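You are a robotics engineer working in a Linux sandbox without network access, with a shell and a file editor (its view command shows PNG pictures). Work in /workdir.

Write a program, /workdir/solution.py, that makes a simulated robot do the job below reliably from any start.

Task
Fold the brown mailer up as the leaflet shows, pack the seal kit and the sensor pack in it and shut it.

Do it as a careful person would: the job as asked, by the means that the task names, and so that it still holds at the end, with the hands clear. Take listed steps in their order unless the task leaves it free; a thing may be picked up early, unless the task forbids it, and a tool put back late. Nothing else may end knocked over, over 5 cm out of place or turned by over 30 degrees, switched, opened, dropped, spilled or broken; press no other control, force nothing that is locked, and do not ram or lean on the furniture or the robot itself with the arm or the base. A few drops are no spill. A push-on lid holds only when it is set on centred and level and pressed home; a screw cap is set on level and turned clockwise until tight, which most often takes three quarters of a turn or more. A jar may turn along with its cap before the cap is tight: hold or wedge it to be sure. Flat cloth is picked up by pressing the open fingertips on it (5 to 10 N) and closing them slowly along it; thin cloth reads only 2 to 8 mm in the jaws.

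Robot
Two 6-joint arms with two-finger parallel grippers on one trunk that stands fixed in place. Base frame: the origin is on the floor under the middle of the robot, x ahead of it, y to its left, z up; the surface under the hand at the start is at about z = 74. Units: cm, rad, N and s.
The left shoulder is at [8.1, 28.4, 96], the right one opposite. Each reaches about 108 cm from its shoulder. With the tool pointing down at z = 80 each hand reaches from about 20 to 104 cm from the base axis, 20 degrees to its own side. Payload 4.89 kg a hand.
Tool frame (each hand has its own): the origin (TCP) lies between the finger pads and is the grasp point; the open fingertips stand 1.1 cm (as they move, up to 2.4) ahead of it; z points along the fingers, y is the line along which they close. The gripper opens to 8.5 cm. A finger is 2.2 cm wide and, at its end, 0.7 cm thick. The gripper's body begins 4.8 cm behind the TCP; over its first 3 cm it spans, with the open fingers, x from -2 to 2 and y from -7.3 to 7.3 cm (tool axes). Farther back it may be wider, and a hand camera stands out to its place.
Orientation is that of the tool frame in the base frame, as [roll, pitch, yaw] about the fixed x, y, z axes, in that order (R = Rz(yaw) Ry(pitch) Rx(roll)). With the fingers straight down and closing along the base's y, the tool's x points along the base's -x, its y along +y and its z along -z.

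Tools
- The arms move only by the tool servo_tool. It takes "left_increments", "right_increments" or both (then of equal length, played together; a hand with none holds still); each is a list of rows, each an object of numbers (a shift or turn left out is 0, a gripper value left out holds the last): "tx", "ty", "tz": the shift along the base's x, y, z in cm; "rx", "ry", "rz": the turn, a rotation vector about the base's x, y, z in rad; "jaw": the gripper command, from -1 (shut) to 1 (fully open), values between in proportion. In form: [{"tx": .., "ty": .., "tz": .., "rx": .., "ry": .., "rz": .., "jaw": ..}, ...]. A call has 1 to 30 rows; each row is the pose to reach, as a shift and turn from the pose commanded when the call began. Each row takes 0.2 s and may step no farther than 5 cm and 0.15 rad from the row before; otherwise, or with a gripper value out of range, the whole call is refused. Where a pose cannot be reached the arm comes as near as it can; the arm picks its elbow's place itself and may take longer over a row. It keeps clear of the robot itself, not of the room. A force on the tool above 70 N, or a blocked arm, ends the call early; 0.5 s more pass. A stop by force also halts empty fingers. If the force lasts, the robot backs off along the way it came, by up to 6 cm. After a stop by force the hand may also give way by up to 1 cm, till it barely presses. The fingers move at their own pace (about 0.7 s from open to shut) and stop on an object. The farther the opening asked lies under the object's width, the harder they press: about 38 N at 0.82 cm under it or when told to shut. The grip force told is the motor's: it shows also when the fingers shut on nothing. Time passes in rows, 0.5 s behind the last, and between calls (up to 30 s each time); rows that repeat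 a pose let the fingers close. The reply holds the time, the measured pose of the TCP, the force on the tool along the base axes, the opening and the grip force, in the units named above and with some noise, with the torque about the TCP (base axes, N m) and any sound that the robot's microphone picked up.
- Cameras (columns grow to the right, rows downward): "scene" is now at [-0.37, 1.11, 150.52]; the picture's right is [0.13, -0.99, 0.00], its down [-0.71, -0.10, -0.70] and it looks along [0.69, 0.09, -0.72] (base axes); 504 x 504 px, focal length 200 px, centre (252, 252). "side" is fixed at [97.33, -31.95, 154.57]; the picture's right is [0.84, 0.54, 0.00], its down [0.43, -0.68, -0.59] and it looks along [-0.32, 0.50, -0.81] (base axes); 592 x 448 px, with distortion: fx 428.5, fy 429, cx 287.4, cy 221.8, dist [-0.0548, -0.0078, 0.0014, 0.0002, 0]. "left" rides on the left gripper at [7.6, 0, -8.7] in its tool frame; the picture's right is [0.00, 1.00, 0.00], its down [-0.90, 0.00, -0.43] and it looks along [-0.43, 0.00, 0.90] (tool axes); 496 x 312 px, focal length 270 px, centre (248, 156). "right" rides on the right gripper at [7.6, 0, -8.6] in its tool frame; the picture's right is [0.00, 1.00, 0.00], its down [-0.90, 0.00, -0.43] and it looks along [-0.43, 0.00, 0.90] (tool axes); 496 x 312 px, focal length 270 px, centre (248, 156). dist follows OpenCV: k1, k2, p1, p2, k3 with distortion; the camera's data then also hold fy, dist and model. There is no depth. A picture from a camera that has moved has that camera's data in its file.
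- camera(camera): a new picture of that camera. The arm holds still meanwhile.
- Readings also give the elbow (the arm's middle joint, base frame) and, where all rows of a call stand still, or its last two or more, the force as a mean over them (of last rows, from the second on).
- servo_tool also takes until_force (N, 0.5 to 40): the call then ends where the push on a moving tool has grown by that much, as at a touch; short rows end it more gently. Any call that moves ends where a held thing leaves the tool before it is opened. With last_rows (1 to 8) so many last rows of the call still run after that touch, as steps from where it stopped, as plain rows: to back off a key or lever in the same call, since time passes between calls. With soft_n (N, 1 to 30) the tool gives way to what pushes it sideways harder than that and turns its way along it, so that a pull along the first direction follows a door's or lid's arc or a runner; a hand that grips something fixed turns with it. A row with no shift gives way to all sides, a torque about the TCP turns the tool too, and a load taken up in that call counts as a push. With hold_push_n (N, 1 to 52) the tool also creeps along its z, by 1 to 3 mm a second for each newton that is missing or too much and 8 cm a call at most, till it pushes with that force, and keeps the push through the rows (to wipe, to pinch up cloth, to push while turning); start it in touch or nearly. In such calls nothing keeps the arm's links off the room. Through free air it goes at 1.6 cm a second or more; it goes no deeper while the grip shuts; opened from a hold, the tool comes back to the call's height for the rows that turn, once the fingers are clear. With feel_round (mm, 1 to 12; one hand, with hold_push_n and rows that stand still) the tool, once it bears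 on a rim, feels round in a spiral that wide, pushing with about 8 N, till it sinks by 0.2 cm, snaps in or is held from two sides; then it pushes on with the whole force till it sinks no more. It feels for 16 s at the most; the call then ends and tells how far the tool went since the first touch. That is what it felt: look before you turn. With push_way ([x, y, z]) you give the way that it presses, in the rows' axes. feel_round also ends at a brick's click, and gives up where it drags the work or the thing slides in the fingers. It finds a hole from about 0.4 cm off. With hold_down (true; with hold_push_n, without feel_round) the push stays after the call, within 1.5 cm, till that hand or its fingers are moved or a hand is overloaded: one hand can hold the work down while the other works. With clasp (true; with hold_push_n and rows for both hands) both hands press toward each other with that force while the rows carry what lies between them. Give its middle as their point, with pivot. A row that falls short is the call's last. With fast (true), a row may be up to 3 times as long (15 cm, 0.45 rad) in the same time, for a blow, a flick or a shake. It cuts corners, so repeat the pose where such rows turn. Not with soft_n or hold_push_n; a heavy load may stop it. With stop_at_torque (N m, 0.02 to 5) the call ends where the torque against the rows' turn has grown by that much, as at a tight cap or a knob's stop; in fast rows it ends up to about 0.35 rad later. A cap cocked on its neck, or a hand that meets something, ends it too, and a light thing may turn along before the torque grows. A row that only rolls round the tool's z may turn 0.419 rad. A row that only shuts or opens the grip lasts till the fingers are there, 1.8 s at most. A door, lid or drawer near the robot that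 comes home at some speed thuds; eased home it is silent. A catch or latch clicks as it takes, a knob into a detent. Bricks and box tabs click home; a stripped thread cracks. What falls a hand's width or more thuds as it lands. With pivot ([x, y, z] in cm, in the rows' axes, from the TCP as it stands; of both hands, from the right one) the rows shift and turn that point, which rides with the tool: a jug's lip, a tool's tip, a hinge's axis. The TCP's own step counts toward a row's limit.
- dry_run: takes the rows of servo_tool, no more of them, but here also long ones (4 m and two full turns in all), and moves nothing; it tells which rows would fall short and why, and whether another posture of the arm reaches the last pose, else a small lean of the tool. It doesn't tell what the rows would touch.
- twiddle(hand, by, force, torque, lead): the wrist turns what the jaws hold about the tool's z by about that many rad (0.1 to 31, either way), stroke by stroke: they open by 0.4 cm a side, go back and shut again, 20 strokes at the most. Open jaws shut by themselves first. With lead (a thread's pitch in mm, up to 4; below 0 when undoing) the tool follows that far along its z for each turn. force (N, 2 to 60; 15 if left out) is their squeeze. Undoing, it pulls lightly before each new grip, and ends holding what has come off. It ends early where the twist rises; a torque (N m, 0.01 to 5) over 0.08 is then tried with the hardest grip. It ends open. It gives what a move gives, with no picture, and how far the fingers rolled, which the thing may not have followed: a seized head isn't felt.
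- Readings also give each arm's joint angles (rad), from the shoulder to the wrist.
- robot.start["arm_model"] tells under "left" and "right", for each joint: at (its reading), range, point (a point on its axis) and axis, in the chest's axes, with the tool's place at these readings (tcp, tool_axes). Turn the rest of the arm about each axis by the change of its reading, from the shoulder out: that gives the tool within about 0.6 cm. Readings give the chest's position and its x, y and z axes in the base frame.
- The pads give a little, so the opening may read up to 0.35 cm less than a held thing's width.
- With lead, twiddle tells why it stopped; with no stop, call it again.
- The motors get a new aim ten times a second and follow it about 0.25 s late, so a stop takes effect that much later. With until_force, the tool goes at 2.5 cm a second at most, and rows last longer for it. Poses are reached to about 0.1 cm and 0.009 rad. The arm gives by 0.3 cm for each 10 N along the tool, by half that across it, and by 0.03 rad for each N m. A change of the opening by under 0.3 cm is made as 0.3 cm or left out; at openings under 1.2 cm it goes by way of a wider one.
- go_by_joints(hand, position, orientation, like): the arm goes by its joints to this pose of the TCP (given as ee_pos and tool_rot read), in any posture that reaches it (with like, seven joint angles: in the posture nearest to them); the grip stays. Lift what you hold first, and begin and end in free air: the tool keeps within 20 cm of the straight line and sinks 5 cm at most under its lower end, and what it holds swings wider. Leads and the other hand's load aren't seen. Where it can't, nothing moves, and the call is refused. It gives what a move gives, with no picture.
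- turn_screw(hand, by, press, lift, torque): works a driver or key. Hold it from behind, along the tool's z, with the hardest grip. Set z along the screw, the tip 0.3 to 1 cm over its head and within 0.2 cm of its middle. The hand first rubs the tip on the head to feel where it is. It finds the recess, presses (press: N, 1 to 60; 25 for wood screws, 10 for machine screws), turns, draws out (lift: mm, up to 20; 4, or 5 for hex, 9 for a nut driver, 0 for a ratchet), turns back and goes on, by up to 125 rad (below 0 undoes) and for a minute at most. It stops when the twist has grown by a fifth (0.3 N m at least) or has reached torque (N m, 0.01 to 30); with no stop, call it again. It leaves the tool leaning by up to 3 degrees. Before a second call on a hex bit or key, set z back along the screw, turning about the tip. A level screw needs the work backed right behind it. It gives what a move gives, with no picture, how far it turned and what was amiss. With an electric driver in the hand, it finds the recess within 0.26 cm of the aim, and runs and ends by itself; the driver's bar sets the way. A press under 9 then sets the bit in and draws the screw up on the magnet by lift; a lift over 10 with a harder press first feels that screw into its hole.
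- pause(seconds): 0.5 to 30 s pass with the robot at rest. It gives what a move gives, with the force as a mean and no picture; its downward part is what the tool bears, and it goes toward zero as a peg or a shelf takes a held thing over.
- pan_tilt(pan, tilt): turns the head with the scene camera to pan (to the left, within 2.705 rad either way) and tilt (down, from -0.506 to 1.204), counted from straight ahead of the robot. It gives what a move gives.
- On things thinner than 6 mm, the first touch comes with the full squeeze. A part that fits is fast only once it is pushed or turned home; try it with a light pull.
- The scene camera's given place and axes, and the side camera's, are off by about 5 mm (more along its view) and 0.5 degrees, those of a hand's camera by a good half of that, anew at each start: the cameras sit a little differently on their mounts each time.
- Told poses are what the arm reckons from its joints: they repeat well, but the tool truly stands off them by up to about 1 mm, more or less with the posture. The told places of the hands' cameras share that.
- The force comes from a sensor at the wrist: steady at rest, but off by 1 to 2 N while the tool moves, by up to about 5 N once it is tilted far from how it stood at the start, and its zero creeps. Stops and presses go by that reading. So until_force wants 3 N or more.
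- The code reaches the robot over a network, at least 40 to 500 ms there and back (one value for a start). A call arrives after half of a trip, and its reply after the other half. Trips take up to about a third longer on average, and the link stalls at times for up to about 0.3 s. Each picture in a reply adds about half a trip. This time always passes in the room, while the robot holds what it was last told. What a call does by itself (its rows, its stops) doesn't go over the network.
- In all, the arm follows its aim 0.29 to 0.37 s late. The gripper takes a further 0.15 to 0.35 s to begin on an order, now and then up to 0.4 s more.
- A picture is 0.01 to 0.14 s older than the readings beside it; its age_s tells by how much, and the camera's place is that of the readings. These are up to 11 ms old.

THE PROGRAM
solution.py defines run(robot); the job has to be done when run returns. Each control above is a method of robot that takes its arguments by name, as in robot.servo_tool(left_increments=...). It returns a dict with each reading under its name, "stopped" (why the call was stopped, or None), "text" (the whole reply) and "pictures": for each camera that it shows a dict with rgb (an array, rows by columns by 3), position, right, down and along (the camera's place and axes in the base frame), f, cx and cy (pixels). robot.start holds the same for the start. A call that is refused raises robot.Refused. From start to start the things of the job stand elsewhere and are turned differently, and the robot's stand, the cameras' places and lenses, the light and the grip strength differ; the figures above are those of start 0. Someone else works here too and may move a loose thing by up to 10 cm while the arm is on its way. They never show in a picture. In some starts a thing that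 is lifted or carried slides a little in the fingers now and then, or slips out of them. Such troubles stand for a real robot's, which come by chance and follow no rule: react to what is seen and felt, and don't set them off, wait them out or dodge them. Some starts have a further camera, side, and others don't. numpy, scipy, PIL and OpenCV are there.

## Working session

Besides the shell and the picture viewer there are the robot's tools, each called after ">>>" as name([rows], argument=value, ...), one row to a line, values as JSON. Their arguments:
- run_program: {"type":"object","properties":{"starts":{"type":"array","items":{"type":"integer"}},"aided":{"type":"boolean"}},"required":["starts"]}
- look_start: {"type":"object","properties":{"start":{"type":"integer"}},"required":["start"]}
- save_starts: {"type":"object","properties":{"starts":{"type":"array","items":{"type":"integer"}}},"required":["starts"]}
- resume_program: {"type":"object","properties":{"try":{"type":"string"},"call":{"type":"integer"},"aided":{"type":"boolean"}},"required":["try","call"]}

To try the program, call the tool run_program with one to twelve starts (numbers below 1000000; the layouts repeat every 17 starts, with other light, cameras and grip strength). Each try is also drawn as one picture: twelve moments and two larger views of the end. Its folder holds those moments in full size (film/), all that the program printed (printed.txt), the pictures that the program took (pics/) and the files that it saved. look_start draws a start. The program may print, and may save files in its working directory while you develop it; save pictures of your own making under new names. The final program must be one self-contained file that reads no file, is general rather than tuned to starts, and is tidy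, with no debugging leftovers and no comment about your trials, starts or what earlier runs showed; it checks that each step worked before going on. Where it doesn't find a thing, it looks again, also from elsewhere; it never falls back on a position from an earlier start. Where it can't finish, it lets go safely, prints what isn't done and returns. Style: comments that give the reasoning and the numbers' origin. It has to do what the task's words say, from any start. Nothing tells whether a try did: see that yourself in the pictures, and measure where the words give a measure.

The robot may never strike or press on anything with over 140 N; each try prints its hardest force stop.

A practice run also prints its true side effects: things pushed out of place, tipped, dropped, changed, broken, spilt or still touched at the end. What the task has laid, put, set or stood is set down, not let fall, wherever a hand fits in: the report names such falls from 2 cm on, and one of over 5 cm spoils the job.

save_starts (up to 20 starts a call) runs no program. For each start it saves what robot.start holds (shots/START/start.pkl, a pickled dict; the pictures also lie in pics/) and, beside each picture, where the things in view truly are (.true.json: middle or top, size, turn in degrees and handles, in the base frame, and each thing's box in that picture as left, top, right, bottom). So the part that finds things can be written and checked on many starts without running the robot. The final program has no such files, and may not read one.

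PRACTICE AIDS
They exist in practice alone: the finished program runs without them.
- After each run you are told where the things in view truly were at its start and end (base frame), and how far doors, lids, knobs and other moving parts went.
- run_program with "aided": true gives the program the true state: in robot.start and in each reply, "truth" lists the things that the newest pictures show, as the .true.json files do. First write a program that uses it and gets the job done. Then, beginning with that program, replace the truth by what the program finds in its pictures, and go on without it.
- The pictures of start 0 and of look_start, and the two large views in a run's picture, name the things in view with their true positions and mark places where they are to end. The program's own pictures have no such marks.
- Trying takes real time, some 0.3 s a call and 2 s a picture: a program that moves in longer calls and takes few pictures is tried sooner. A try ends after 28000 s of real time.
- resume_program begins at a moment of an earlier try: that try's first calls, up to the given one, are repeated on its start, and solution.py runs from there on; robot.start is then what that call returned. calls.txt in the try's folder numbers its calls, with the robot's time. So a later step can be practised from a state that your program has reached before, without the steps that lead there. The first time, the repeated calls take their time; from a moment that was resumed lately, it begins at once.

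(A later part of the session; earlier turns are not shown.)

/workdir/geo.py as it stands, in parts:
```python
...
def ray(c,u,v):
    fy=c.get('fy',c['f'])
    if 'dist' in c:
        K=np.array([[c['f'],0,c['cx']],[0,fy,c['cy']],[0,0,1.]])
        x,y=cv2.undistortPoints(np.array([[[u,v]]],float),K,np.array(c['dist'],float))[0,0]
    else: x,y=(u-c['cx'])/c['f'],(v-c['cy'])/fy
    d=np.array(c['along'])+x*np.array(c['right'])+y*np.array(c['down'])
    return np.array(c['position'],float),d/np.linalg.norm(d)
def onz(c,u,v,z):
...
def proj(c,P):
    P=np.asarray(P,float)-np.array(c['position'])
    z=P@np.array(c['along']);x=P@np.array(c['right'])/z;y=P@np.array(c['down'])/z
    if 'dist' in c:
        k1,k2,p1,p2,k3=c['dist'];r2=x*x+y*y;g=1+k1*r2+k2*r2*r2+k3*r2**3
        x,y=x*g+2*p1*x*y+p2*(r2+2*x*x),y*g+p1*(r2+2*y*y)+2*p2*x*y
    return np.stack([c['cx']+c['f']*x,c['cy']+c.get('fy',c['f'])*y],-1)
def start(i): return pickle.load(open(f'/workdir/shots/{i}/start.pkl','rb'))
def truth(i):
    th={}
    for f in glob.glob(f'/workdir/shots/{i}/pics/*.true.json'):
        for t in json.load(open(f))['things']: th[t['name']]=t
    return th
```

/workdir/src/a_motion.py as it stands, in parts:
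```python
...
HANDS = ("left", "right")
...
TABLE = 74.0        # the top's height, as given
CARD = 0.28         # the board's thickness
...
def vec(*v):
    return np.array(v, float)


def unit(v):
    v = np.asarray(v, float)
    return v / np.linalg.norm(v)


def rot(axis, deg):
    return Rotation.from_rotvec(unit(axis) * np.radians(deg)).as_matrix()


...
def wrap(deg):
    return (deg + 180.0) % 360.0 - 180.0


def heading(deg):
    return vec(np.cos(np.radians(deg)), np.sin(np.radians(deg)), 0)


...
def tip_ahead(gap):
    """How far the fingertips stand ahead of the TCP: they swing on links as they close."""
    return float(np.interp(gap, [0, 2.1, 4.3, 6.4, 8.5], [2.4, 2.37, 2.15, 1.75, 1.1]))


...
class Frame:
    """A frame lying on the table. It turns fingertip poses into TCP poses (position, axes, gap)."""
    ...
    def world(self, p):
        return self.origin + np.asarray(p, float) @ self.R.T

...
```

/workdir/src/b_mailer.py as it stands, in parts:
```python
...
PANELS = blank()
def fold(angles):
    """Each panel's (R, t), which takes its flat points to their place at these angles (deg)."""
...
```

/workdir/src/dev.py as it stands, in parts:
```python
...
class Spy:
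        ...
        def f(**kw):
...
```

View /workdir/my/tops2.png

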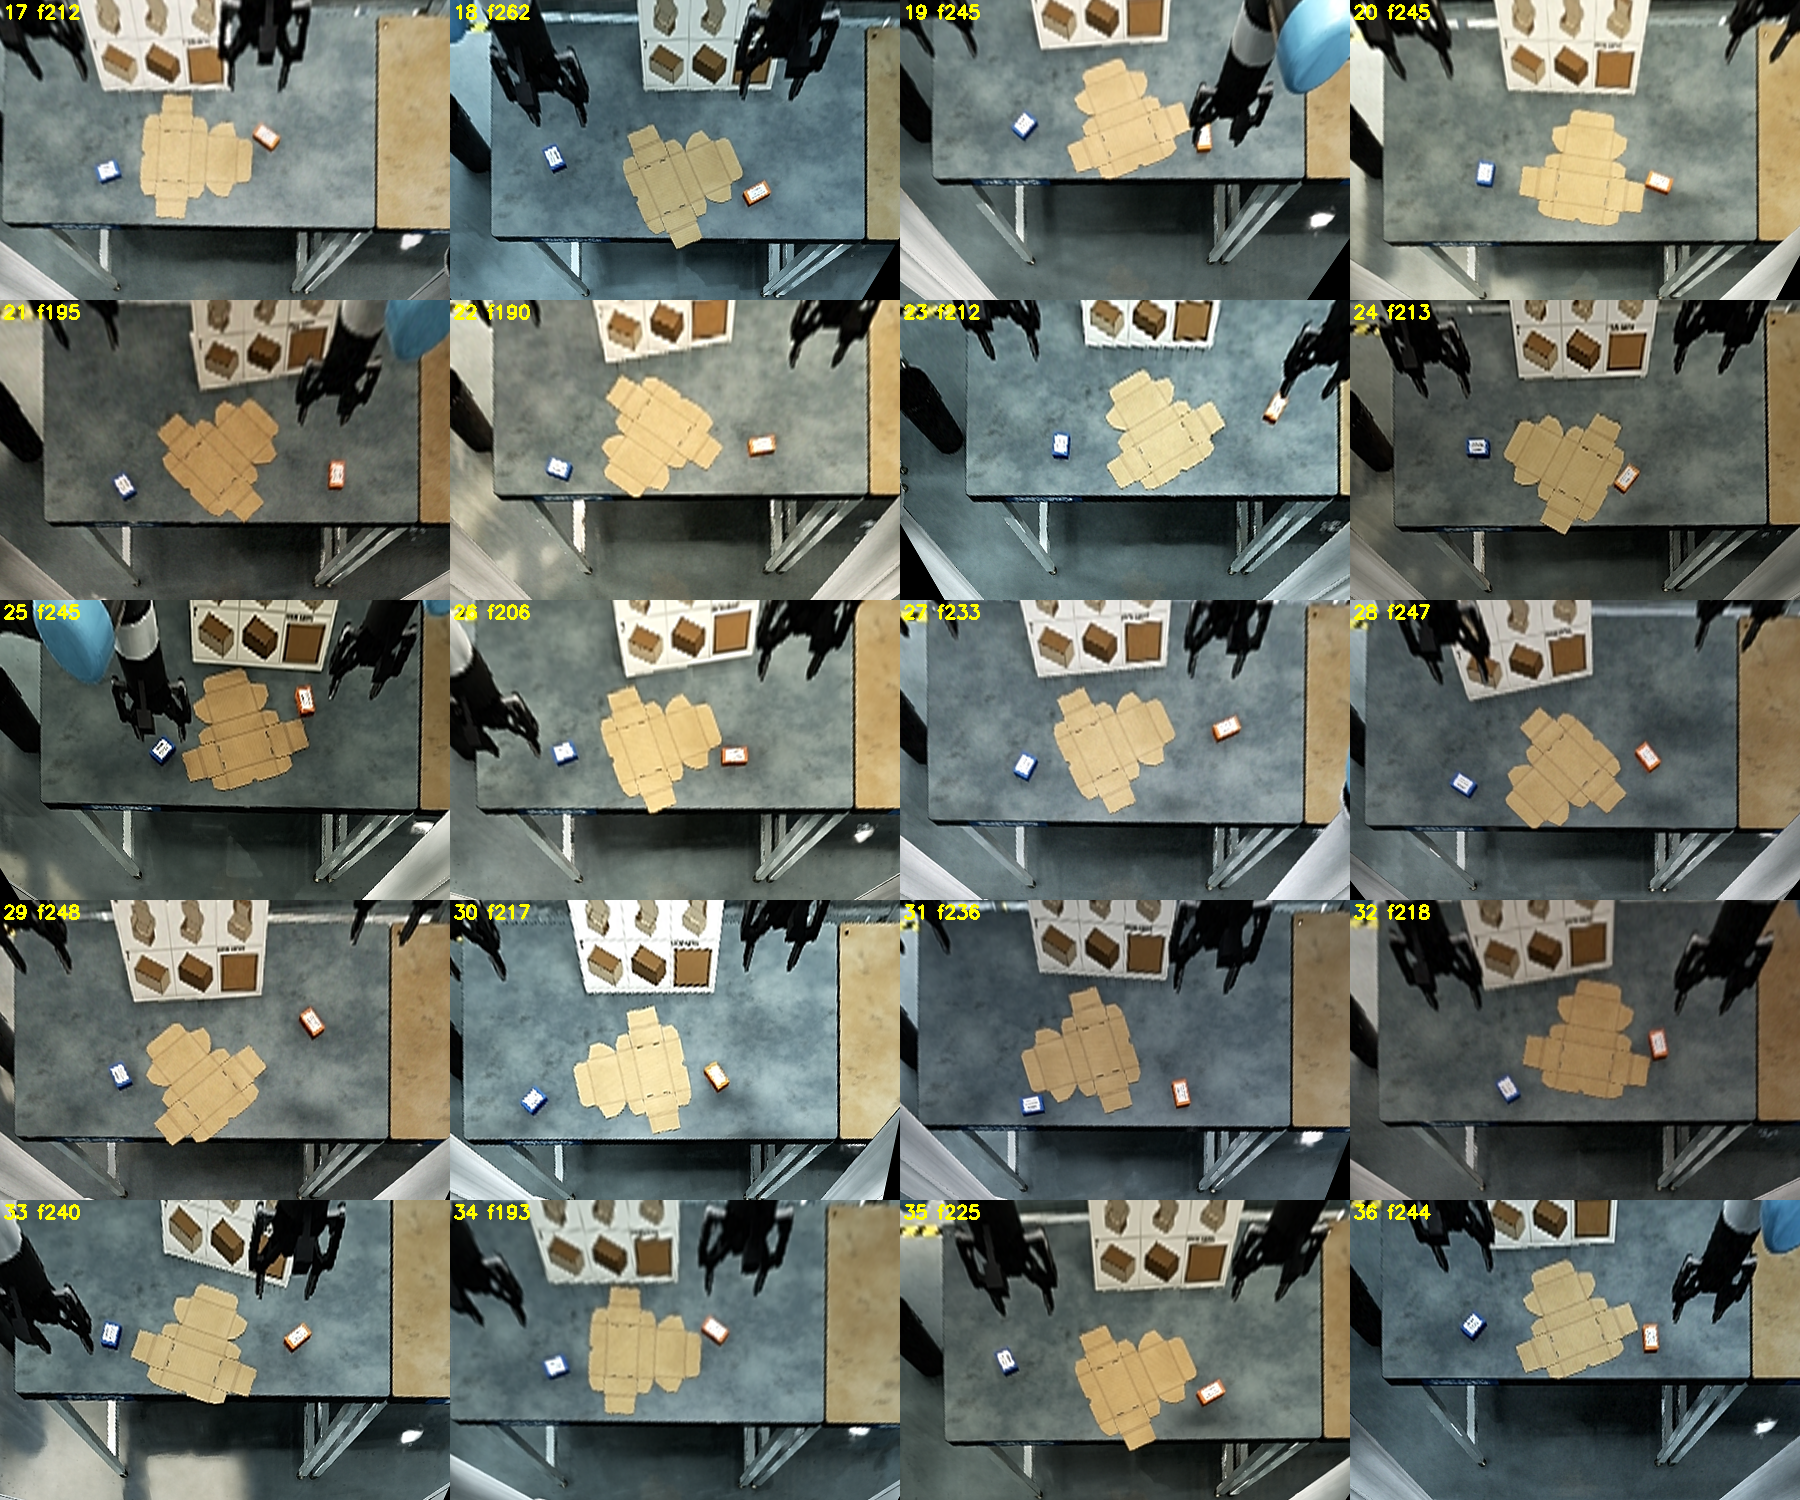

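```bash
cd /workdir && cat > stats.py <<'EOF'
from sim import *
from geo import *
def sample(c,P):
    uv=proj(c,P); h,w=c['rgb'].shape[:2]; ok=(uv[:,0]>1)&(uv[:,0]<w-2)&(uv[:,1]>1)&(uv[:,1]<(h-2 if h>400 else 185))
    uv=uv[ok].astype(int); return c['rgb'][uv[:,1],uv[:,0]].astype(float)
def uvs(a): return np.log((a[:,0]+8)/(a[:,2]+8)), np.log((a[:,0]+8)/(a[:,1]+8))
rng=np.random.default_rng(0)
for i in range(0,37,2):
    T=truth(i); s=start(i); m=T['brown mailer']; box=Frame(*m['centre'][:2],m['yaw'])
    for cam in ('scene','left','right'):
        c=s['pictures'][cam]
        card=sample(c,box.world(np.c_[rng.uniform(-7,7,500),rng.uniform(-9,22,500),np.zeros(500)]))
        tab=sample(c,np.c_[rng.uniform(64,90,2000),rng.uniform(-48,48,2000),np.full(2000,74)])
        if len(card)<30 or len(tab)<50: continue
        u,v=uvs(tab); k=u<np.percentile(u,25)+.25; u0,v0=np.median(u[k]),np.median(v[k])
        uc,vc=uvs(card)
        out=f"{i} {cam[0]} tab {np.median(tab[k],0)} u{u0:.2f}±{u[k].std():.2f} card {np.median(card,0)} du {np.median(uc)-u0:.2f} dv {np.median(vc)-v0:.2f}"
        for n in ('seal kit','sensor pack'):
            t=T[n]; f=Frame(*t['centre'][:2],t['yaw']); a=sample(c,f.world(np.c_[rng.uniform(-4,4,900),rng.uniform(-3,3,900),np.full(900,1.)]))
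            if len(a)>600:
                u,v=uvs(a); q=8 if n=='seal kit' else 92; out+=f" | {n[:4]} {np.percentile(u,q)-u0:.2f} {np.percentile(v,q)-v0:.2f}"
        print(out)
EOF
python3 stats.py; python3 - <<'EOF'
from geo import *
ims=[start(i)['pictures'][h]['rgb'][...,::-1] for i,h in ((17,'right'),(18,'left'),(21,'right'),(22,'right'),(25,'left'),(30,'right'),(32,'right'),(27,'left'),(23,'left'))]
cv2.imwrite('/workdir/my/hands.png',np.vstack([np.hstack(ims[k:k+3]) for k in (0,3,6)]))
EOF
```

```text
0 s tab [ 91. 104. 105.] u-0.13±0.14 card [193. 169. 114.] du 0.63 dv 0.26 | seal -1.28 -0.56 | sens 1.88 0.90
0 l tab [85.  94.5 95. ] u-0.09±0.19 card [161. 136.  92.] du 0.61 dv 0.25 | seal -1.18 -0.58
0 r tab [114. 128. 127.] u-0.10±0.03 card [203. 176. 121.] du 0.60 dv 0.24
2 s tab [105. 116. 111.] u-0.06±0.13 card [213. 185. 125.] du 0.57 dv 0.24 | seal -0.49 -0.13 | sens 0.58 0.42
2 l tab [106. 121. 117.] u-0.10±0.19 card [201. 180. 122.] du 0.58 dv 0.23
4 s tab [88. 94. 94.] u-0.06±0.06 card [185. 151. 102.] du 0.62 dv 0.26 | seal -0.74 -0.27 | sens 1.05 0.56
4 l tab [73.5 80.5 80. ] u-0.07±0.11 card [165. 135.  89.] du 0.64 dv 0.27 | seal -1.19 -0.57
4 r tab [118. 124. 124.] u-0.06±0.04 card [197. 165. 113.] du 0.59 dv 0.23 | sens 1.61 0.68
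6 s tab [ 99. 110. 103.] u-0.03±0.08 card [201. 172. 112.] du 0.59 dv 0.26 | seal -1.16 -0.52 | sens 0.56 0.37
6 l tab [109. 125. 117.] u-0.05±0.19 card [200.  175.  113.5] du 0.59 dv 0.25
6 r tab [131.  145.5 137. ] u-0.04±0.03 card [227. 197. 130.] du 0.58 dv 0.24
8 s tab [81. 95. 91.] u-0.10±0.16 card [189. 159. 101.] du 0.68 dv 0.31 | seal -1.54 -0.58 | sens 1.78 1.65
8 l tab [ 94. 102.  97.] u-0.01±0.19 card [186. 148.  91.] du 0.68 dv 0.30 | seal -1.12 -0.53
8 r tab [ 99. 101.  88.] u0.11±0.03 card [181. 139.  80.] du 0.65 dv 0.27
10 s tab [133. 136. 125.] u0.06±0.11 card [252. 204. 139.] du 0.51 dv 0.22 | seal -1.32 -0.64 | sens 1.35 0.59
10 l tab [120. 128. 122.] u0.01±0.22 card [234. 196. 134.] du 0.52 dv 0.22 | seal -1.09 -0.56
10 r tab [145. 161. 158.] u-0.08±0.02 card [222. 201. 145.] du 0.48 dv 0.19
12 s tab [ 97. 101.  97.] u-0.01±0.05 card [208. 165. 107.] du 0.64 dv 0.27 | seal -0.33 -0.06 | sens 0.82 0.60
12 l tab [102. 109. 104.] u0.00±0.25 card [176. 144.  90.] du 0.63 dv 0.25 | seal -1.20 -0.59
14 s tab [ 93. 104.  96.] u-0.02±0.04 card [192. 165. 110.] du 0.55 dv 0.24 | seal -1.00 -0.41 | sens 1.07 0.60
14 l tab [118.  121.5 109.5] u0.06±0.02 card [228. 186. 119.] du 0.56 dv 0.23 | seal -1.03 -0.49
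16 s tab [ 95. 106. 103.] u-0.07±0.14 card [203. 173. 115.] du 0.61 dv 0.26 | seal -1.80 -0.86 | sens 2.20 1.06
16 l tab [ 88.  100.   96.5] u-0.09±0.02 card [203. 176. 116.] du 0.62 dv 0.26
16 r tab [100. 110. 106.] u-0.05±0.03 card [197. 169. 111.] du 0.59 dv 0.24
18 s tab [ 86. 110. 119.] u-0.30±0.09 card [178. 167. 122.] du 0.66 dv 0.30 | seal -1.07 -0.38 | sens 1.32 0.65
18 l tab [106.5 127.5 136. ] u-0.23±0.24 card [208. 184. 133.] du 0.65 dv 0.29
18 r tab [101. 118. 123.] u-0.19±0.02 card [169. 148. 105.] du 0.63 dv 0.27 | sens 1.45 0.62
20 s tab [127. 137. 127.] u-0.00±0.06 card [234. 208. 146.] du 0.46 dv 0.19 | seal -0.59 -0.22 | sens 1.43 0.72
20 l tab [137. 146. 138.] u0.00±0.11 card [220. 198. 139.] du 0.44 dv 0.17 | seal -1.02 -0.52
20 r tab [149. 156. 147.] u0.02±0.02 card [213. 189. 133.] du 0.43 dv 0.16 | sens 1.40 0.46
22 s tab [140. 146. 135.] u0.04±0.09 card [241. 210. 147.] du 0.44 dv 0.17 | seal -1.05 -0.49 | sens 1.35 0.56
22 l tab [153. 163. 155.] u0.00±0.15 card [236. 210. 148.] du 0.45 dv 0.17 | seal -0.97 -0.50
22 r tab [155. 154. 139.] u0.10±0.03 card [217. 183. 125.] du 0.42 dv 0.15 | sens 1.37 0.46
24 s tab [78. 85. 79.] u-0.01±0.11 card [168. 145.  95.] du 0.54 dv 0.21 | seal -1.09 -0.36 | sens 0.93 0.43
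24 l tab [121. 128. 120.] u0.02±0.24 card [244. 207. 135.] du 0.54 dv 0.20
24 r tab [134. 133. 120.] u0.11±0.02 card [200. 164. 104.] du 0.52 dv 0.19 | sens 1.57 0.52
26 s tab [125. 136. 129.] u-0.03±0.10 card [236. 207. 141.] du 0.52 dv 0.21 | seal -1.50 -0.61 | sens 1.78 0.90
26 r tab [126. 132. 124.] u0.03±0.03 card [227. 193. 131.] du 0.49 dv 0.18 | sens 1.71 0.82
28 s tab [75. 85. 86.] u-0.12±0.05 card [181. 154. 107.] du 0.62 dv 0.27 | seal -0.91 -0.34 | sens 0.85 0.52
28 l tab [105. 109. 106.] u0.02±0.14 card [216. 174. 117.] du 0.57 dv 0.23 | seal -1.11 -0.56
28 r tab [100. 111. 110.] u-0.08±0.03 card [184. 160. 111.] du 0.56 dv 0.22 | sens 1.45 0.57
30 s tab [125. 149. 154.] u-0.19±0.04 card [246. 228. 174.] du 0.52 dv 0.24 | seal -1.82 -0.59 | sens 2.14 1.18
30 l tab [156. 170. 164.] u-0.04±0.03 card [254. 226. 162.] du 0.47 dv 0.19 | seal -1.01 -0.53
30 r tab [132. 154. 160.] u-0.19±0.04 card [213. 200. 152.] du 0.51 dv 0.22 | sens 1.45 0.54
32 s tab [71. 77. 75.] u-0.05±0.04 card [156. 125.  82.] du 0.66 dv 0.28 | seal -0.83 -0.32 | sens 1.66 0.83
32 l tab [75. 83. 82.] u-0.08±0.03 card [159. 131.  87.] du 0.65 dv 0.27 | seal -1.14 -0.54
32 r tab [104. 112. 108.] u-0.04±0.02 card [176. 146.  96.] du 0.61 dv 0.24
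34 s tab [ 97. 118. 122.] u-0.21±0.08 card [200. 180. 127.] du 0.64 dv 0.27 | seal -0.94 -0.43 | sens 1.10 0.66
34 l tab [103.5 113.5 124. ] u-0.12±0.48 card [195. 169. 117.] du 0.60 dv 0.24 | seal -1.28 -0.60
34 r tab [111.5 120.  120. ] u-0.07±0.03 card [184. 151. 102.] du 0.63 dv 0.26
36 s tab [ 86. 106. 114.] u-0.26±0.17 card [188. 174. 130.] du 0.62 dv 0.27 | seal -1.57 -0.56 | sens 1.23 0.65
36 l tab [ 97. 108. 110.] u-0.12±0.08 card [189. 160. 113.] du 0.61 dv 0.26
36 r tab [126. 135. 137.] u-0.08±0.05 card [228. 189. 132.] du 0.59 dv 0.25
```

View /workdir/my/hands.png

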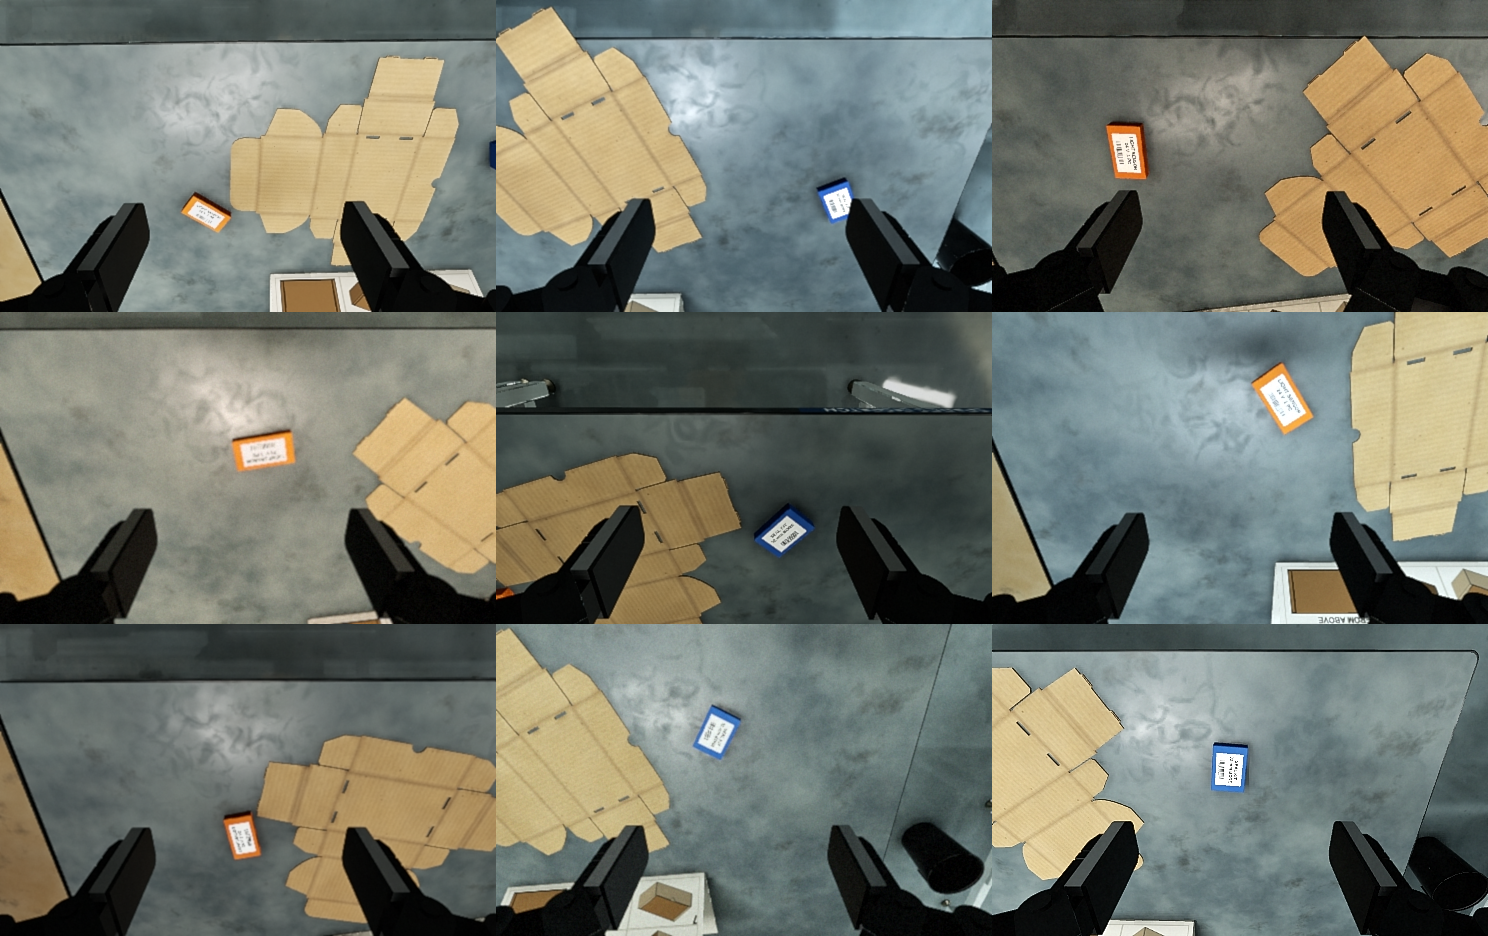

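```bash
cd /workdir && cat > src/c_vision.py <<'EOF'


# "Warmth" is log(red / blue) over that of the grey top. In bright and dim light of any cast it is
# 0.4 to 0.7 on card, over 1.3 on the orange pack and under -0.9 on the blue kit.
CARD_WARMTH = 0.24
ITEMS = {"seal kit": dict(length=7.2, width=5.0, warmth=-0.6),
         "sensor pack": dict(length=8.0, width=4.4, warmth=1.05)}
ITEM_HEIGHT = 1.6
PER_CM = 2      # pixels to the cm in plans of the top
PLAN_X, PLAN_Y = np.meshgrid(np.arange(25, 115, 1 / PER_CM), np.arange(-65, 65, 1 / PER_CM))


class View:
    """One picture: where points fall in it, and what its pixels are made of."""

    def __init__(self, picture, mount, cast=None):
        self.told = np.array(picture["position"], float)
        self.axes = np.column_stack([picture[k] for k in ("right", "down", "along")])
        self.f, self.centre = picture["f"], vec(picture["cx"], picture["cy"]) - 0.5
        self.mount = mount      # how the camera truly sits: shift (cm) and turn (deg) in its own axes
        rgb = cv2.GaussianBlur(picture["rgb"].astype(np.float32), (0, 0), 0.6)
        self.light = rgb.mean(axis=2)
        warmth = np.log((rgb[..., 0] + 8) / (rgb[..., 2] + 8))
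        if cast is None:
            lit = warmth[self.light > 45]
            cast = np.median(lit[np.abs(lit - np.percentile(lit, 35)) < 0.12])
        self.cast, self.warmth = cast, warmth - np.float32(cast)
        self.seen = np.ones(warmth.shape, np.uint8)

    def camera(self):
        return self.told + self.axes @ self.mount[:3], self.axes @ Rotation.from_rotvec(self.mount[3:6], True).as_matrix()

    def project(self, points):
        position, axes = self.camera()
        q = (points - position) @ axes
        return self.centre + self.f * q[..., :2] / np.maximum(q[..., 2:], 1.0)

    def onto(self, pixels, point, normal=Z):
        """Where the rays through these pixels meet a plane."""
        position, axes = self.camera()
        rays = np.c_[(pixels - self.centre) / self.f, np.ones(len(pixels))] @ axes.T
        return position + rays * ((point - position) @ normal / (rays @ normal))[:, None]

    def hide_fingers(self, p, R, gap):
        """Leaves out the hand's own fingers, with a margin for the camera's mount."""
        for s in (-1, 1):
            rim = ((gap / 2 - 0.4, tip_ahead(gap) + 0.7), (gap / 2 + 1.6, tip_ahead(gap) + 0.7), (gap / 2 + 4.5, -4), (0, -4))
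            corners = np.array([p + R @ vec(x, s * y, z) for y, z in rim for x in (-1.7, 1.7)])
            cv2.fillConvexPoly(self.seen, cv2.convexHull(self.project(corners).astype(np.int32)), 0)

    def card(self):
        """1 on card, -1 on anything else, 0 where the fingers are in the way."""
        return np.where(self.warmth > CARD_WARMTH, 1, -1).astype(np.float32) * self.seen

    def plan(self, image):
        """An image of this view as it lies on the top: rows run along y, columns along x."""
        return sample(image, self.project(np.dstack([PLAN_X, PLAN_Y, np.full_like(PLAN_X, TABLE)])))


def sample(image, pixels):
    return cv2.remap(image.astype(np.float32), pixels.astype(np.float32), None, cv2.INTER_LINEAR)


def table_edge(view):
    """The x of the top's front edge. Its black band is the darkest thin line across the view."""
    xs = PLAN_X[0]
    light = np.median(view.plan(view.light)[np.abs(PLAN_Y[:, 0]) < 40], axis=0)
    near = np.arange(4 * PER_CM, np.searchsorted(xs, 80))
    band = near[np.argmin(light[near] / np.minimum(light[near - 3 * PER_CM], light[near + 3 * PER_CM]))]
    rise = light[band:band + 3 * PER_CM + 1]
    return float(xs[band + np.argmax(rise > (rise[0] + rise[-1]) / 2)])


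def prisms(box, angles):
    """Each panel's outline in the room, as (lower face, upper face)."""
    placed = fold(angles)
    return [box.world(np.array([[(*p, z) for p in PANELS[name][3]] for z in (0, CARD)]) @ R.T + t)
            for name, (R, t) in placed.items()]


def draw(shape, faces):
    """The silhouette of prisms given in pixels."""
    mask = np.zeros(shape, np.uint8)
    for pair in faces:
        lower, upper = np.round(np.clip(pair, -4000, 8000) * 16).astype(np.int32)
        for polygon in [lower, upper, *np.stack([lower, upper, np.roll(upper, 1, 0), np.roll(lower, 1, 0)], 1)]:
            cv2.fillPoly(mask, [polygon], 1, shift=4)
    return mask


def silhouette(view, box, angles, scale=1):
    return draw([n * scale for n in view.seen.shape], [(view.project(p) + 0.5) * scale - 0.5 for p in prisms(box, angles)])


def search(view, angles, near):
    """The mailer's rough place: its silhouette is tried on the plan at every place and turn."""
    card, size, best = view.plan(view.card()), 40 * PER_CM, (0.0, None)
    card = cv2.copyMakeBorder(card, *[size] * 4, cv2.BORDER_CONSTANT, value=0)
    for yaw in range(-180, 180, 5):
        box = Frame(*near[:2], yaw)
        flat = [view.onto(view.project(p).reshape(-1, 2), box.origin)[:, :2].reshape(2, -1, 2) for p in prisms(box, angles)]
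        inside = draw((2 * size + 1,) * 2, [(p - near[:2]) * PER_CM + size for p in flat]).astype(np.float32)
        # Card in a band round the silhouette counts against it, or a wooden top would match too.
        shape = 2 * inside - cv2.dilate(inside, np.ones((5 * PER_CM + 1,) * 2))
        _, score, _, (column, row) = cv2.minMaxLoc(cv2.matchTemplate(card, shape, cv2.TM_CCORR))
        if score / np.abs(shape).sum() > best[0]:
            best = score / np.abs(shape).sum(), Frame(PLAN_X[row, column], PLAN_Y[row, column], yaw)
    return best


def edge_points(spacing=0.6):
    """Points round both faces of every panel: their panel, flat place and the way along the edge."""
    points = []
    for i, (*_, outline) in enumerate(PANELS.values()):
        for a, b in zip(np.array(outline), np.roll(outline, -1, 0)):
            n = int(np.linalg.norm(b - a) / spacing)
            points += [(i, *(a + (k + 0.5) / n * (b - a)), z, *unit(b - a), 0) for k in range(n) for z in (0, CARD)]
    points = np.array(points)
    return points[:, 0].astype(int), points[:, 1:4], points[:, 4:]


EDGE_PANEL, EDGE_POINT, EDGE_WAY = edge_points()


def edges_in_room(box, angles, along=0.0):
    R, t = (np.array(a)[EDGE_PANEL] for a in zip(*fold(angles).values()))
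    return box.world(np.einsum("nij,nj->ni", R, EDGE_POINT + along * EDGE_WAY) + t)


def match_edges(view, box, angles, reach):
    """The model's points that lie on its silhouette, their normals, and how far along these the
    card's outline is in the picture (nan where there is none within `reach` pixels)."""
    fine = 4
    mask = silhouette(view, box, angles, fine)
    pixels = view.project(edges_in_room(box, angles))
    way = view.project(edges_in_room(box, angles, 0.1)) - pixels
    normal = way[:, ::-1] * (1, -1) / np.maximum(np.linalg.norm(way, axis=1, keepdims=True), 1e-6)

    def covered(offset):
        at = np.round((pixels + offset * normal + 0.5) * fine - 0.5).astype(int)
        return mask[np.clip(at[:, 1], 0, mask.shape[0] - 1), np.clip(at[:, 0], 0, mask.shape[1] - 1)].astype(int)
    outward = (covered(-0.5) & covered(-2.5)) - (covered(0.5) | covered(2.5)) == 1
    inward = (covered(0.5) & covered(2.5)) - (covered(-0.5) | covered(-2.5)) == 1
    normal[inward] *= -1
    steps = np.arange(-reach, reach + 0.1, 0.5)
    lines = pixels[:, None] + steps[:, None] * normal[:, None]
    keep = np.flatnonzero((outward | inward) & (sample(view.seen, lines).min(axis=1) > 0.99))
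    if not len(keep):
        return keep, normal[keep], pixels[keep], np.zeros(0)
    over = sample(view.warmth, lines[keep]) - CARD_WARMTH
    crossing = (over[:, :-1] > 0) & (over[:, 1:] <= 0)
    at = np.where(crossing, steps[:-1] + 0.5 * over[:, :-1] / np.maximum(over[:, :-1] - over[:, 1:], 1e-6), np.inf)
    offset = at[np.arange(len(keep)), np.abs(at).argmin(axis=1)]
    return keep, normal[keep], pixels[keep], np.where(np.isfinite(offset), offset, np.nan)


def fit(views, box, angles, free=(), mounts=()):
    """Fits the mailer's place, the `free` hinges and the cameras' `mounts` to the card's outline.

    Returns the place, the angles and the share of the model's outline that the pictures confirm.
    """
    def unpack(x):
        for mount, values in zip(mounts, x[3 + len(free):].reshape(-1, 7)):
            mount[:] = values
        return Frame(*x[:3]), {**angles, **dict(zip(free, x[3:]))}

    x = np.concatenate([[*box.origin[:2], box.yaw], [angles.get(name, 0.0) for name in free], *mounts])
    prior = np.concatenate([x[:3 + len(free)], np.zeros(7 * len(mounts))])
    # The mounts are told to be off by about 3 mm and 0.3 degrees; blur moves an outline by 0.5 pixel.
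    spread = np.concatenate([[50, 50, 90], np.full(len(free), 4.0), *[[0.3] * 6 + [0.5]] * len(mounts)])
    for reach in (16, 10, 6, 4, 3, 3):
        matches = [match_edges(view, *unpack(x), reach) for view in views]

        def residuals(x):
            points = edges_in_room(*unpack(x))
            return np.concatenate([
                (((view.project(points[keep]) - pixels) * normal).sum(axis=1) + view.mount[6] - offset)[~np.isnan(offset)]
                for view, (keep, normal, pixels, offset) in zip(views, matches)])
        r = residuals(x)
        J = np.column_stack([(residuals(x + 1e-3 * d) - r) / 1e-3 for d in np.eye(len(x))])
        step = np.zeros(len(x))
        for _ in range(4):
            weighted = J.T / (1 + ((r + J @ step) / (reach / 4)) ** 2)
            step = -np.linalg.solve(weighted @ J + np.diag(spread ** -2.0), weighted @ r + (x - prior) / spread ** 2)
        x = x + step
    total = sum(len(keep) for keep, *_ in matches)
    return *unpack(x), float(np.sum(np.abs(residuals(x)) < 2.0) / max(total, 60))


def find_item(view, name, point, normal=Z):
    """An item whose upper face lies in the given plane, as (middle of that face, way of its length)."""
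    item, best = ITEMS[name], None
    coloured = (view.warmth / item["warmth"] > 1).astype(np.uint8)
    contours, _ = cv2.findContours(cv2.morphologyEx(coloured, cv2.MORPH_CLOSE, np.ones((3, 3))), cv2.RETR_EXTERNAL, cv2.CHAIN_APPROX_SIMPLE)
    axes = rot(np.cross(Z, normal) + 1e-9 * X, np.degrees(np.arccos(np.clip(normal[2], -1, 1))))

    def rectangle(pixels):
        flat = (view.onto(pixels.reshape(-1, 2).astype(float), point, normal) - point) @ axes
        middle, (a, b), deg = cv2.minAreaRect(flat[:, :2].astype(np.float32))
        return point + axes @ vec(*middle, 0), axes @ heading(deg + 90 * (b > a)), max(a, b), min(a, b)

    for contour in contours:
        if cv2.contourArea(cv2.convexHull(contour)) < 30:
            continue
        middle, way, length, width = rectangle(contour)
        # Its sides make it look up to a side's height larger.
        misfit = max(abs(length - item["length"] - 0.4), abs(width - item["width"] - 0.4))
        inside = cv2.fillConvexPoly(np.zeros_like(coloured), cv2.convexHull(contour), 1)
        label = inside & (np.abs(view.warmth - 0.1) < 0.35) & (view.light > 0.75 * np.percentile(view.light[inside > 0], 90))
        if misfit < 1.8 and label.sum() > 0.15 * inside.sum() and (best is None or misfit < best[0]):
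            best = misfit, *rectangle(cv2.findNonZero(label.astype(np.uint8)))
    return best and best[1:]
EOF
cat > v1.py <<'EOF'
from sim import *
from geo import *
import time
for i in range(37):
    T=truth(i); s=start(i); m=T['brown mailer']
    t0=time.time()
    v=View(s['pictures']['scene'],np.zeros(7)); e=table_edge(v); sc,b=search(v,{},vec(e+18,0,74)); t1=time.time()
    b2,_,q=fit([v],b,{}); t2=time.time()
    out=f"{i} edge {e:.1f} sc {sc:.2f} {b.origin[:2]-m['centre'][:2]} {wrap(b.yaw-m['yaw']):.0f} fit {b2.origin[:2]-m['centre'][:2]} {wrap(b2.yaw-m['yaw']):.1f} q{q:.2f} "
    for n,h in (('seal kit','left'),('sensor pack','right')):
        hv=View(s['pictures'][h],np.zeros(7))
        for w in (v,hv):
            r=find_item(w,n,vec(0,0,75.6))
            out+=' | '+('-' if r is None else f"{(r[0][:2]-T[n]['centre'][:2]).round(1)} {wrap(2*(np.degrees(np.arctan2(r[1][1],r[1][0]))-T[n]['yaw']))/2:.0f}"+(f" {r[2]:.1f}x{r[3]:.1f}" if w is hv else ''))
    print(out)
print(t1-t0,t2-t1)
EOF
python3 v1.py
```

```text
Traceback (most recent call last):
  File "/workdir/v1.py", line 7, in <module>
    v=View(s['pictures']['scene'],np.zeros(7)); e=table_edge(v); sc,b=search(v,{},vec(e+18,0,74)); t1=time.time()
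                                                                      ~~~~~~^^^^^^^^^^^^^^^^^^^^^
  File "<string>", line 368, in search
  File "/workdir/sim.py", line 48, in draw
    for ang,poses in items:
        ^^^^^^^^^
TypeError: cannot unpack non-iterable int object
```

```bash
cd /workdir && sed -i 's/def draw(shape, faces)/def paint(shape, faces)/; s/return draw(\[n/return paint([n/; s/inside = draw(/inside = paint(/' src/c_vision.py && python3 v1.py
```

```text
0 edge 51.5 sc 0.90 [ 1.6 -0.4] -2 fit [ 1.01 -0.38] 0.1 q0.96  | - | [0.6 0.1] -0 5.0x3.9 | - | [-0.6  0.2] 0 5.7x3.2
1 edge 44.5 sc 0.91 [-1.  -0.3] 1 fit [-1.05 -0.54] -0.1 q1.00  | - | [-0.2 -0.2] -0 5.0x3.8 | - | [ 0.1 -0.2] -0 5.8x3.2
2 edge 64.0 sc 0.92 [-1.4 -0.2] -1 fit [-1.36 -0.1 ] -0.2 q0.96  | - | [0. 0.] 0 5.1x3.9 | - | [-0.  -0.5] -1 5.9x3.3
3 edge 45.5 sc 0.92 [0.4 0.8] -1 fit [0.17 0.55] 0.6 q0.97  | [-1.  -0.3] -35 | [0.1 0.2] 0 5.1x3.9 | - | [0.  0.2] -0 5.9x3.3
4 edge 50.0 sc 0.94 [-0.7  0.1] 0 fit [-0.94  0.29] 0.6 q0.95  | - | [-0.1  0. ] -0 5.2x3.9 | [-1.6  1.3] 28 | [-0.   0.4] 0 5.8x3.3
5 edge 62.5 sc 0.92 [2.9 0.6] 0 fit [2.21 0.47] -0.3 q0.90  | [2.6 0.9] 0 | [ 0.3 -0.2] -0 4.9x3.7 | [1.6 0.2] -4 | [-0.3 -0.2] 0 6.0x3.5
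6 edge 60.5 sc 0.93 [0.3 1.5] -1 fit [0.08 1.23] 0.4 q0.97  | - | [-0.4  0.2] 0 5.0x3.8 | - | [-0.7 -0.5] -30 6.1x2.7
7 edge 51.5 sc 0.87 [1.3 1.6] -2 fit [1.09 1.63] -0.1 q0.84  | - | [-0.1 -0.1] 1 4.9x3.7 | - | [-0.2  0.2] -0 5.8x3.2
8 edge 56.0 sc 0.89 [0.7 1.2] -2 fit [0.36 0.91] -0.0 q0.90  | [0.5 0.9] -0 | [-0.1  0. ] 0 5.1x3.9 | - | [-0.2 -0. ] -1 5.9x3.4
9 edge 55.0 sc 0.93 [-0.7  0.5] 0 fit [-0.64  0.42] -0.1 q0.97  | [-0.9  0.4] -3 | [0.2 0.3] 0 5.1x3.9 | - | [ 0.4 -0.3] 0 5.7x3.2
10 edge 50.5 sc 0.94 [1.  1.1] 0 fit [0.32 0.97] 1.0 q0.96  | [-0.6  0.1] -30 | [-0.1  0.2] -1 5.1x4.0 | - | [ 0.6 -0.2] 0 5.9x3.3
11 edge 49.5 sc 0.93 [-1.1  0.9] -1 fit [-0.93  1.23] 0.3 q0.99  | [-1.6  1. ] 1 | [ 0.3 -0.4] 0 5.1x3.9 | [-2.1  1.6] 16 | [ 0.5 -0.2] -1 6.0x3.3
12 edge 45.0 sc 0.93 [-0.5 -0.7] 0 fit [-0.63 -0.79] -1.0 q0.89  | - | [-0.2 -0.2] -0 5.2x3.9 | - | -
13 edge 45.0 sc 0.93 [-0.3 -1. ] -2 fit [-0.49 -0.77] -0.2 q0.97  | [-0.3 -0.9] -0 | [-0.   0.1] -1 5.0x3.8 | [-0.7 -0.5] 11 | [0.1 0.4] 0 6.0x3.3
14 edge 50.5 sc 0.92 [ 0.  -0.7] -2 fit [-0.02 -0.61] 0.1 q0.97  | [ 0.1 -0.8] -8 | [-0.2  0.1] -0 5.0x3.9 | - | [ 0.3 -0.1] 0 5.8x3.3
15 edge 50.0 sc 0.92 [-0.4  0.4] 0 fit [-0.84  0.31] -0.6 q0.94  | - | [0.  0.1] 0 5.1x3.9 | - | [ 0. -0.] -1 5.9x3.3
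16 edge 61.5 sc 0.88 [1.2 0.1] -2 fit [ 0.83 -0.77] 1.3 q0.62  | [ 0.7 -0.6] -9 | [-0.5  0.2] -0 5.0x3.9 | [-0.2 -0.5] -31 | [0.2 0.3] 0 5.9x3.3
17 edge 50.0 sc 0.90 [ 0.1 -0.9] -2 fit [-0.26 -0.65] -0.7 q0.99  | - | [0.4 0.2] 0 5.1x3.9 | - | [ 0.2 -0.2] 1 5.9x3.4
18 edge 46.0 sc 0.92 [0.5 0.7] 1 fit [0.18 1.02] 0.0 q0.94  | - | [-0.   0.5] -0 5.3x4.0 | [-0.9  1.1] -25 | [ 0.1 -0.4] -0 5.7x3.1
19 edge 65.5 sc 0.93 [ 0.6 -0.2] -1 fit [ 0.36 -0.16] -0.1 q0.94  | [-1.  -0.8] -4 | [0.1 0.3] 0 5.1x3.9 | - | [-0.  -0.2] 2 5.9x3.2
20 edge 45.0 sc 0.91 [-0.6 -0.2] -1 fit [-0.56 -0.56] 0.6 q0.98  | - | [-0.  -0.5] -0 5.1x3.9 | - | [0.4 0.2] -0 5.9x3.3
21 edge 51.0 sc 0.91 [0.8 0.1] 0 fit [0.36 0.26] 0.2 q0.84  | - | [0.1 0.5] -0 5.1x3.9 | - | [-0.4 -0.1] -0 5.7x3.2
22 edge 60.0 sc 0.92 [-0.1  0.6] 0 fit [-0.17  0.56] -0.0 q0.96  | - | [ 0.  -0.2] -1 5.2x3.9 | - | [-0.1  0.1] -0 5.9x3.4
23 edge 60.0 sc 0.93 [-0.7 -1. ] -1 fit [-0.61 -1.11] 0.2 q1.00  | [-2.2 -2.1] -43 | [-0.1 -0.4] 0 5.2x3.9 | - | [-0.2 -0.1] 0 5.8x3.2
24 edge 50.0 sc 0.89 [-0.7  0.6] -2 fit [-0.62  0.57] 0.2 q0.92  | [-0.9  0.5] 3 | [-0.1 -0.1] 1 5.1x3.8 | - | [ 0.2 -0.1] 0 5.9x3.3
25 edge 56.0 sc 0.87 [1.2 0.7] -2 fit [0.64 0.58] -1.2 q0.64  | [1.7 0.8] 0 | [-0.4  0.1] 0 5.1x3.9 | [-0.1  1. ] 24 | [ 0.4 -0.2] -1 5.8x3.2
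26 edge 55.5 sc 0.91 [0.8 1. ] 0 fit [0.41 0.74] -0.4 q0.91  | - | [0.3 0.2] -0 5.2x4.0 | - | [0.4 0. ] 0 5.8x3.3
27 edge 51.0 sc 0.94 [1.5 0.6] 0 fit [1.03 0.39] 0.3 q0.97  | [ 0.2 -0.4] -28 | [ 0.  -0.3] 0 5.1x3.9 | - | [-1.2 -0.1] -28 6.3x2.9
28 edge 49.5 sc 0.95 [-1.1  0.4] -1 fit [-1.05  0.47] -0.4 q0.97  | [-0.9  0.3] -0 | [0.2 0.4] 1 5.2x4.0 | [-3.1  0.7] 25 | [0.4 0.1] -1 5.9x3.3
29 edge 46.0 sc 0.94 [0.5 0.3] 0 fit [0.51 0.22] -1.0 q0.93  | - | [-0.1  0. ] 1 5.0x3.8 | [-0.4  0.2] 2 | [0.2 0. ] 1 5.9x3.3
30 edge 45.5 sc 0.93 [0.2 0.5] -2 fit [0.06 0.5 ] -0.1 q0.97  | [-1.2  0.1] -28 | [0.1 0.4] -0 5.1x3.9 | [-1.2  0.9] 25 | [ 0.2 -0.1] 0 5.8x3.2
31 edge 50.0 sc 0.92 [-0.5 -0.7] -2 fit [-0.68 -0.61] 0.2 q0.96  | [-0.4 -0.7] 2 | - | - | [-0.1 -0.1] 0 5.9x3.3
32 edge 51.5 sc 0.88 [ 1.6 -0.1] 0 fit [ 0.96 -0.23] 0.3 q0.67  | - | [ 0.3 -0.2] -0 5.1x3.9 | - | [0.1 0.1] -0 5.9x3.3
33 edge 60.0 sc 0.94 [-0.3  0.1] -2 fit [-0.21 -0.32] -0.5 q0.94  | [-1.  -1.2] -39 | [-0.6 -0.3] -0 5.1x3.9 | - | [0.1 0. ] 0 5.8x3.2
34 edge 51.0 sc 0.87 [2.1 0.1] -2 fit [ 0.85 -0.41] -0.4 q0.85  | - | [-0.1  0. ] -0 5.1x3.9 | - | [0.1 0.2] 1 5.8x3.3
35 edge 45.0 sc 0.91 [ 0.  -0.3] 1 fit [-0.45 -0.01] 1.3 q0.81  | - | [ 0.4 -0. ] 0 5.1x3.8 | [-1.2  0.3] -25 | [-0.3 -0.3] -0 5.9x3.4
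36 edge 65.5 sc 0.92 [0.1 0.8] -1 fit [0.21 0.47] 0.0 q0.98  | [-0.2 -0.3] -8 | [0.3 0. ] 0 5.1x3.9 | - | [-0.5 -0. ] -0 5.7x3.2
0.23628973960876465 0.05014300346374512
```

```bash
cd /workdir && df -h . | tail -1 && python3 - <<'EOF'
import re
p='src/c_vision.py'; s=open(p).read()
s=s[:s.index('def find_item')]
s=s.replace('''ITEMS = {"seal kit": dict(length=7.2, width=5.0, warmth=-0.6),
         "sensor pack": dict(length=8.0, width=4.4, warmth=1.05)}''','''ITEMS = {"seal kit": dict(size=vec(7.2, 5.0), label=vec(5.1, 3.9), warmth=-0.6),
         "sensor pack": dict(size=vec(8.0, 4.4), label=vec(5.85, 3.3), warmth=1.05)}''')
a=s.index('    def hide_fingers'); b=s.index('    def card(self)')
s=s[:a]+'''    def hide_gripper(self, p, R, gap, own):
        """Leaves out a gripper, with a margin for the camera's mount. Of its own it sees the fingers."""
        tip = tip_ahead(gap) + 0.7
        finger = (gap / 2 - 0.4, tip), (gap / 2 + 1.6, tip), (gap / 2 + 4.5, -4), (0, -4), (7.5, -4 if own else -8)
        parts = [[(x, s * y, z) for y, z in finger for x in (-1.7, 1.7)] for s in (-1, 1)]
        if not own:
            parts.append([(x, y, z) for x in (-5, 5) for y in (-5, 5) for z in (-5, -28)] + [(10.5, 0, -7), (10.5, 0, -13)])
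        for part in parts:
            pixels = np.clip(self.project(p + np.array(part) @ R.T), -4000, 4000)
            cv2.fillConvexPoly(self.seen, cv2.convexHull(pixels.astype(np.int32)), 0)

'''+s[b:]
s+='''def find_item(view, name, height):
    """An item whose upper face is at this height: (middle of that face, yaw of its length, whether
    all of it was seen), or None."""
    item, found = ITEMS[name], []
    coloured = cv2.morphologyEx((view.warmth / item["warmth"] > 1).astype(np.uint8), cv2.MORPH_CLOSE, np.ones((3, 3)))

    def rectangle(pixels):
        flat = view.onto(pixels.reshape(-1, 2).astype(float), height * Z)[:, :2]
        middle, sides, deg = cv2.minAreaRect(flat.astype(np.float32))
        return vec(*middle, height), deg + 90 * (sides[1] > sides[0]), np.sort(sides)[::-1]

    for contour in cv2.findContours(coloured, cv2.RETR_EXTERNAL, cv2.CHAIN_APPROX_SIMPLE)[0]:
        hull = cv2.convexHull(contour)
        if cv2.contourArea(hull) < 60:
            continue
        middle, yaw, size = rectangle(hull)
        misfit = np.abs(size - item["size"] - 0.4).max()    # its sides make it look a little larger
        inside = cv2.fillConvexPoly(np.zeros_like(coloured), hull, 1) > 0
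        # The white label lies on the middle of the upper face, so it tells the place best.
        white = inside & (np.abs(view.warmth - 0.1) < 0.35) & (view.light > 0.75 * np.percentile(view.light[inside], 90))
        label = rectangle(cv2.findNonZero(white.astype(np.uint8))) if white.sum() > 0.15 * inside.sum() else None
        if label and np.abs(label[2] - item["label"]).max() < 0.6:
            found.append((0, *label[:2], True))
        elif misfit < 2.0 and np.median(view.warmth[inside & (coloured > 0)]) / item["warmth"] > 1.2:
            found.append((1 + misfit - 0.5 * bool(label), middle, yaw, misfit < 0.8 and not label))
    return min(found, key=lambda f: f[0])[1:] if found else None
'''
open(p,'w').write(s)
EOF
cat > v1.py <<'EOF'
from sim import *
from geo import *
for i in range(37):
    T=truth(i); s=start(i); out=f'{i}'
    for n in ITEMS:
        for h in HANDS:
            hv=View(s['pictures'][h],np.zeros(7))
            r=find_item(hv,n,75.6)
            out+=' | '+('-' if r is None else f"{np.linalg.norm(r[0][:2]-T[n]['centre'][:2]):.1f} {wrap(2*(r[1]-T[n]['yaw']))/2:.0f} {'T' if r[2] else 'f'}")
    print(out,end='\n' if i%2 else '      ')
EOF
python3 v1.py
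```

```text
/dev/vda        252G  1.7G   80G   2% /
0 | 0.6 -0 T | - | - | 0.6 0 T      1 | 0.3 -0 T | - | - | 0.2 -0 T
2 | 0.1 0 T | - | - | 0.5 -1 T      3 | 0.2 0 T | - | - | 0.2 -0 T
4 | 0.1 -0 T | - | - | 0.4 0 T      5 | 0.4 -0 T | - | - | 0.3 0 T
6 | 0.5 0 T | - | - | 0.9 -30 T      7 | 0.1 1 T | - | - | 0.3 -0 T
8 | 0.1 0 T | - | - | 0.2 -1 T      9 | 0.3 0 T | - | - | 0.5 0 T
10 | 0.2 -1 T | - | - | 0.6 0 T      11 | 0.5 0 T | - | - | 0.5 -1 T
12 | 0.3 -0 T | - | - | 72.4 65 f      13 | 0.1 -1 T | - | - | 0.4 0 T
14 | 0.2 -0 T | - | - | 0.3 0 T      15 | 0.1 0 T | - | - | 0.1 -1 T
16 | 0.5 -0 T | - | - | 0.3 0 T      17 | 0.4 0 T | - | - | 0.3 1 T
18 | 0.5 -0 T | - | - | 0.4 -0 T      19 | 0.3 0 T | - | - | 0.2 2 T
20 | 0.5 -0 T | - | - | 0.4 -0 T      21 | 0.5 -0 T | - | - | 0.4 -0 T
22 | 0.2 -1 T | - | - | 0.1 -0 T      23 | 0.4 0 T | - | - | 0.3 0 T
24 | 0.1 1 T | - | - | 0.2 0 T      25 | 0.4 0 T | - | - | 0.5 -1 T
26 | 0.4 -0 T | - | - | 0.4 0 T      27 | 0.3 0 T | - | - | 1.2 -28 T
28 | 0.4 1 T | - | - | 0.4 -1 T      29 | 0.1 1 T | - | - | 0.2 1 T
30 | 0.4 -0 T | - | - | 0.2 0 T      31 | - | - | - | 0.1 0 T
32 | 0.4 -0 T | - | - | 0.1 -0 T      33 | 0.6 -0 T | - | - | 0.1 0 T
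34 | 0.1 -0 T | - | - | 0.2 1 T      35 | 0.4 0 T | - | - | 0.4 -0 T
36 | 0.3 0 T | - | - | 0.5 -0 T      
```

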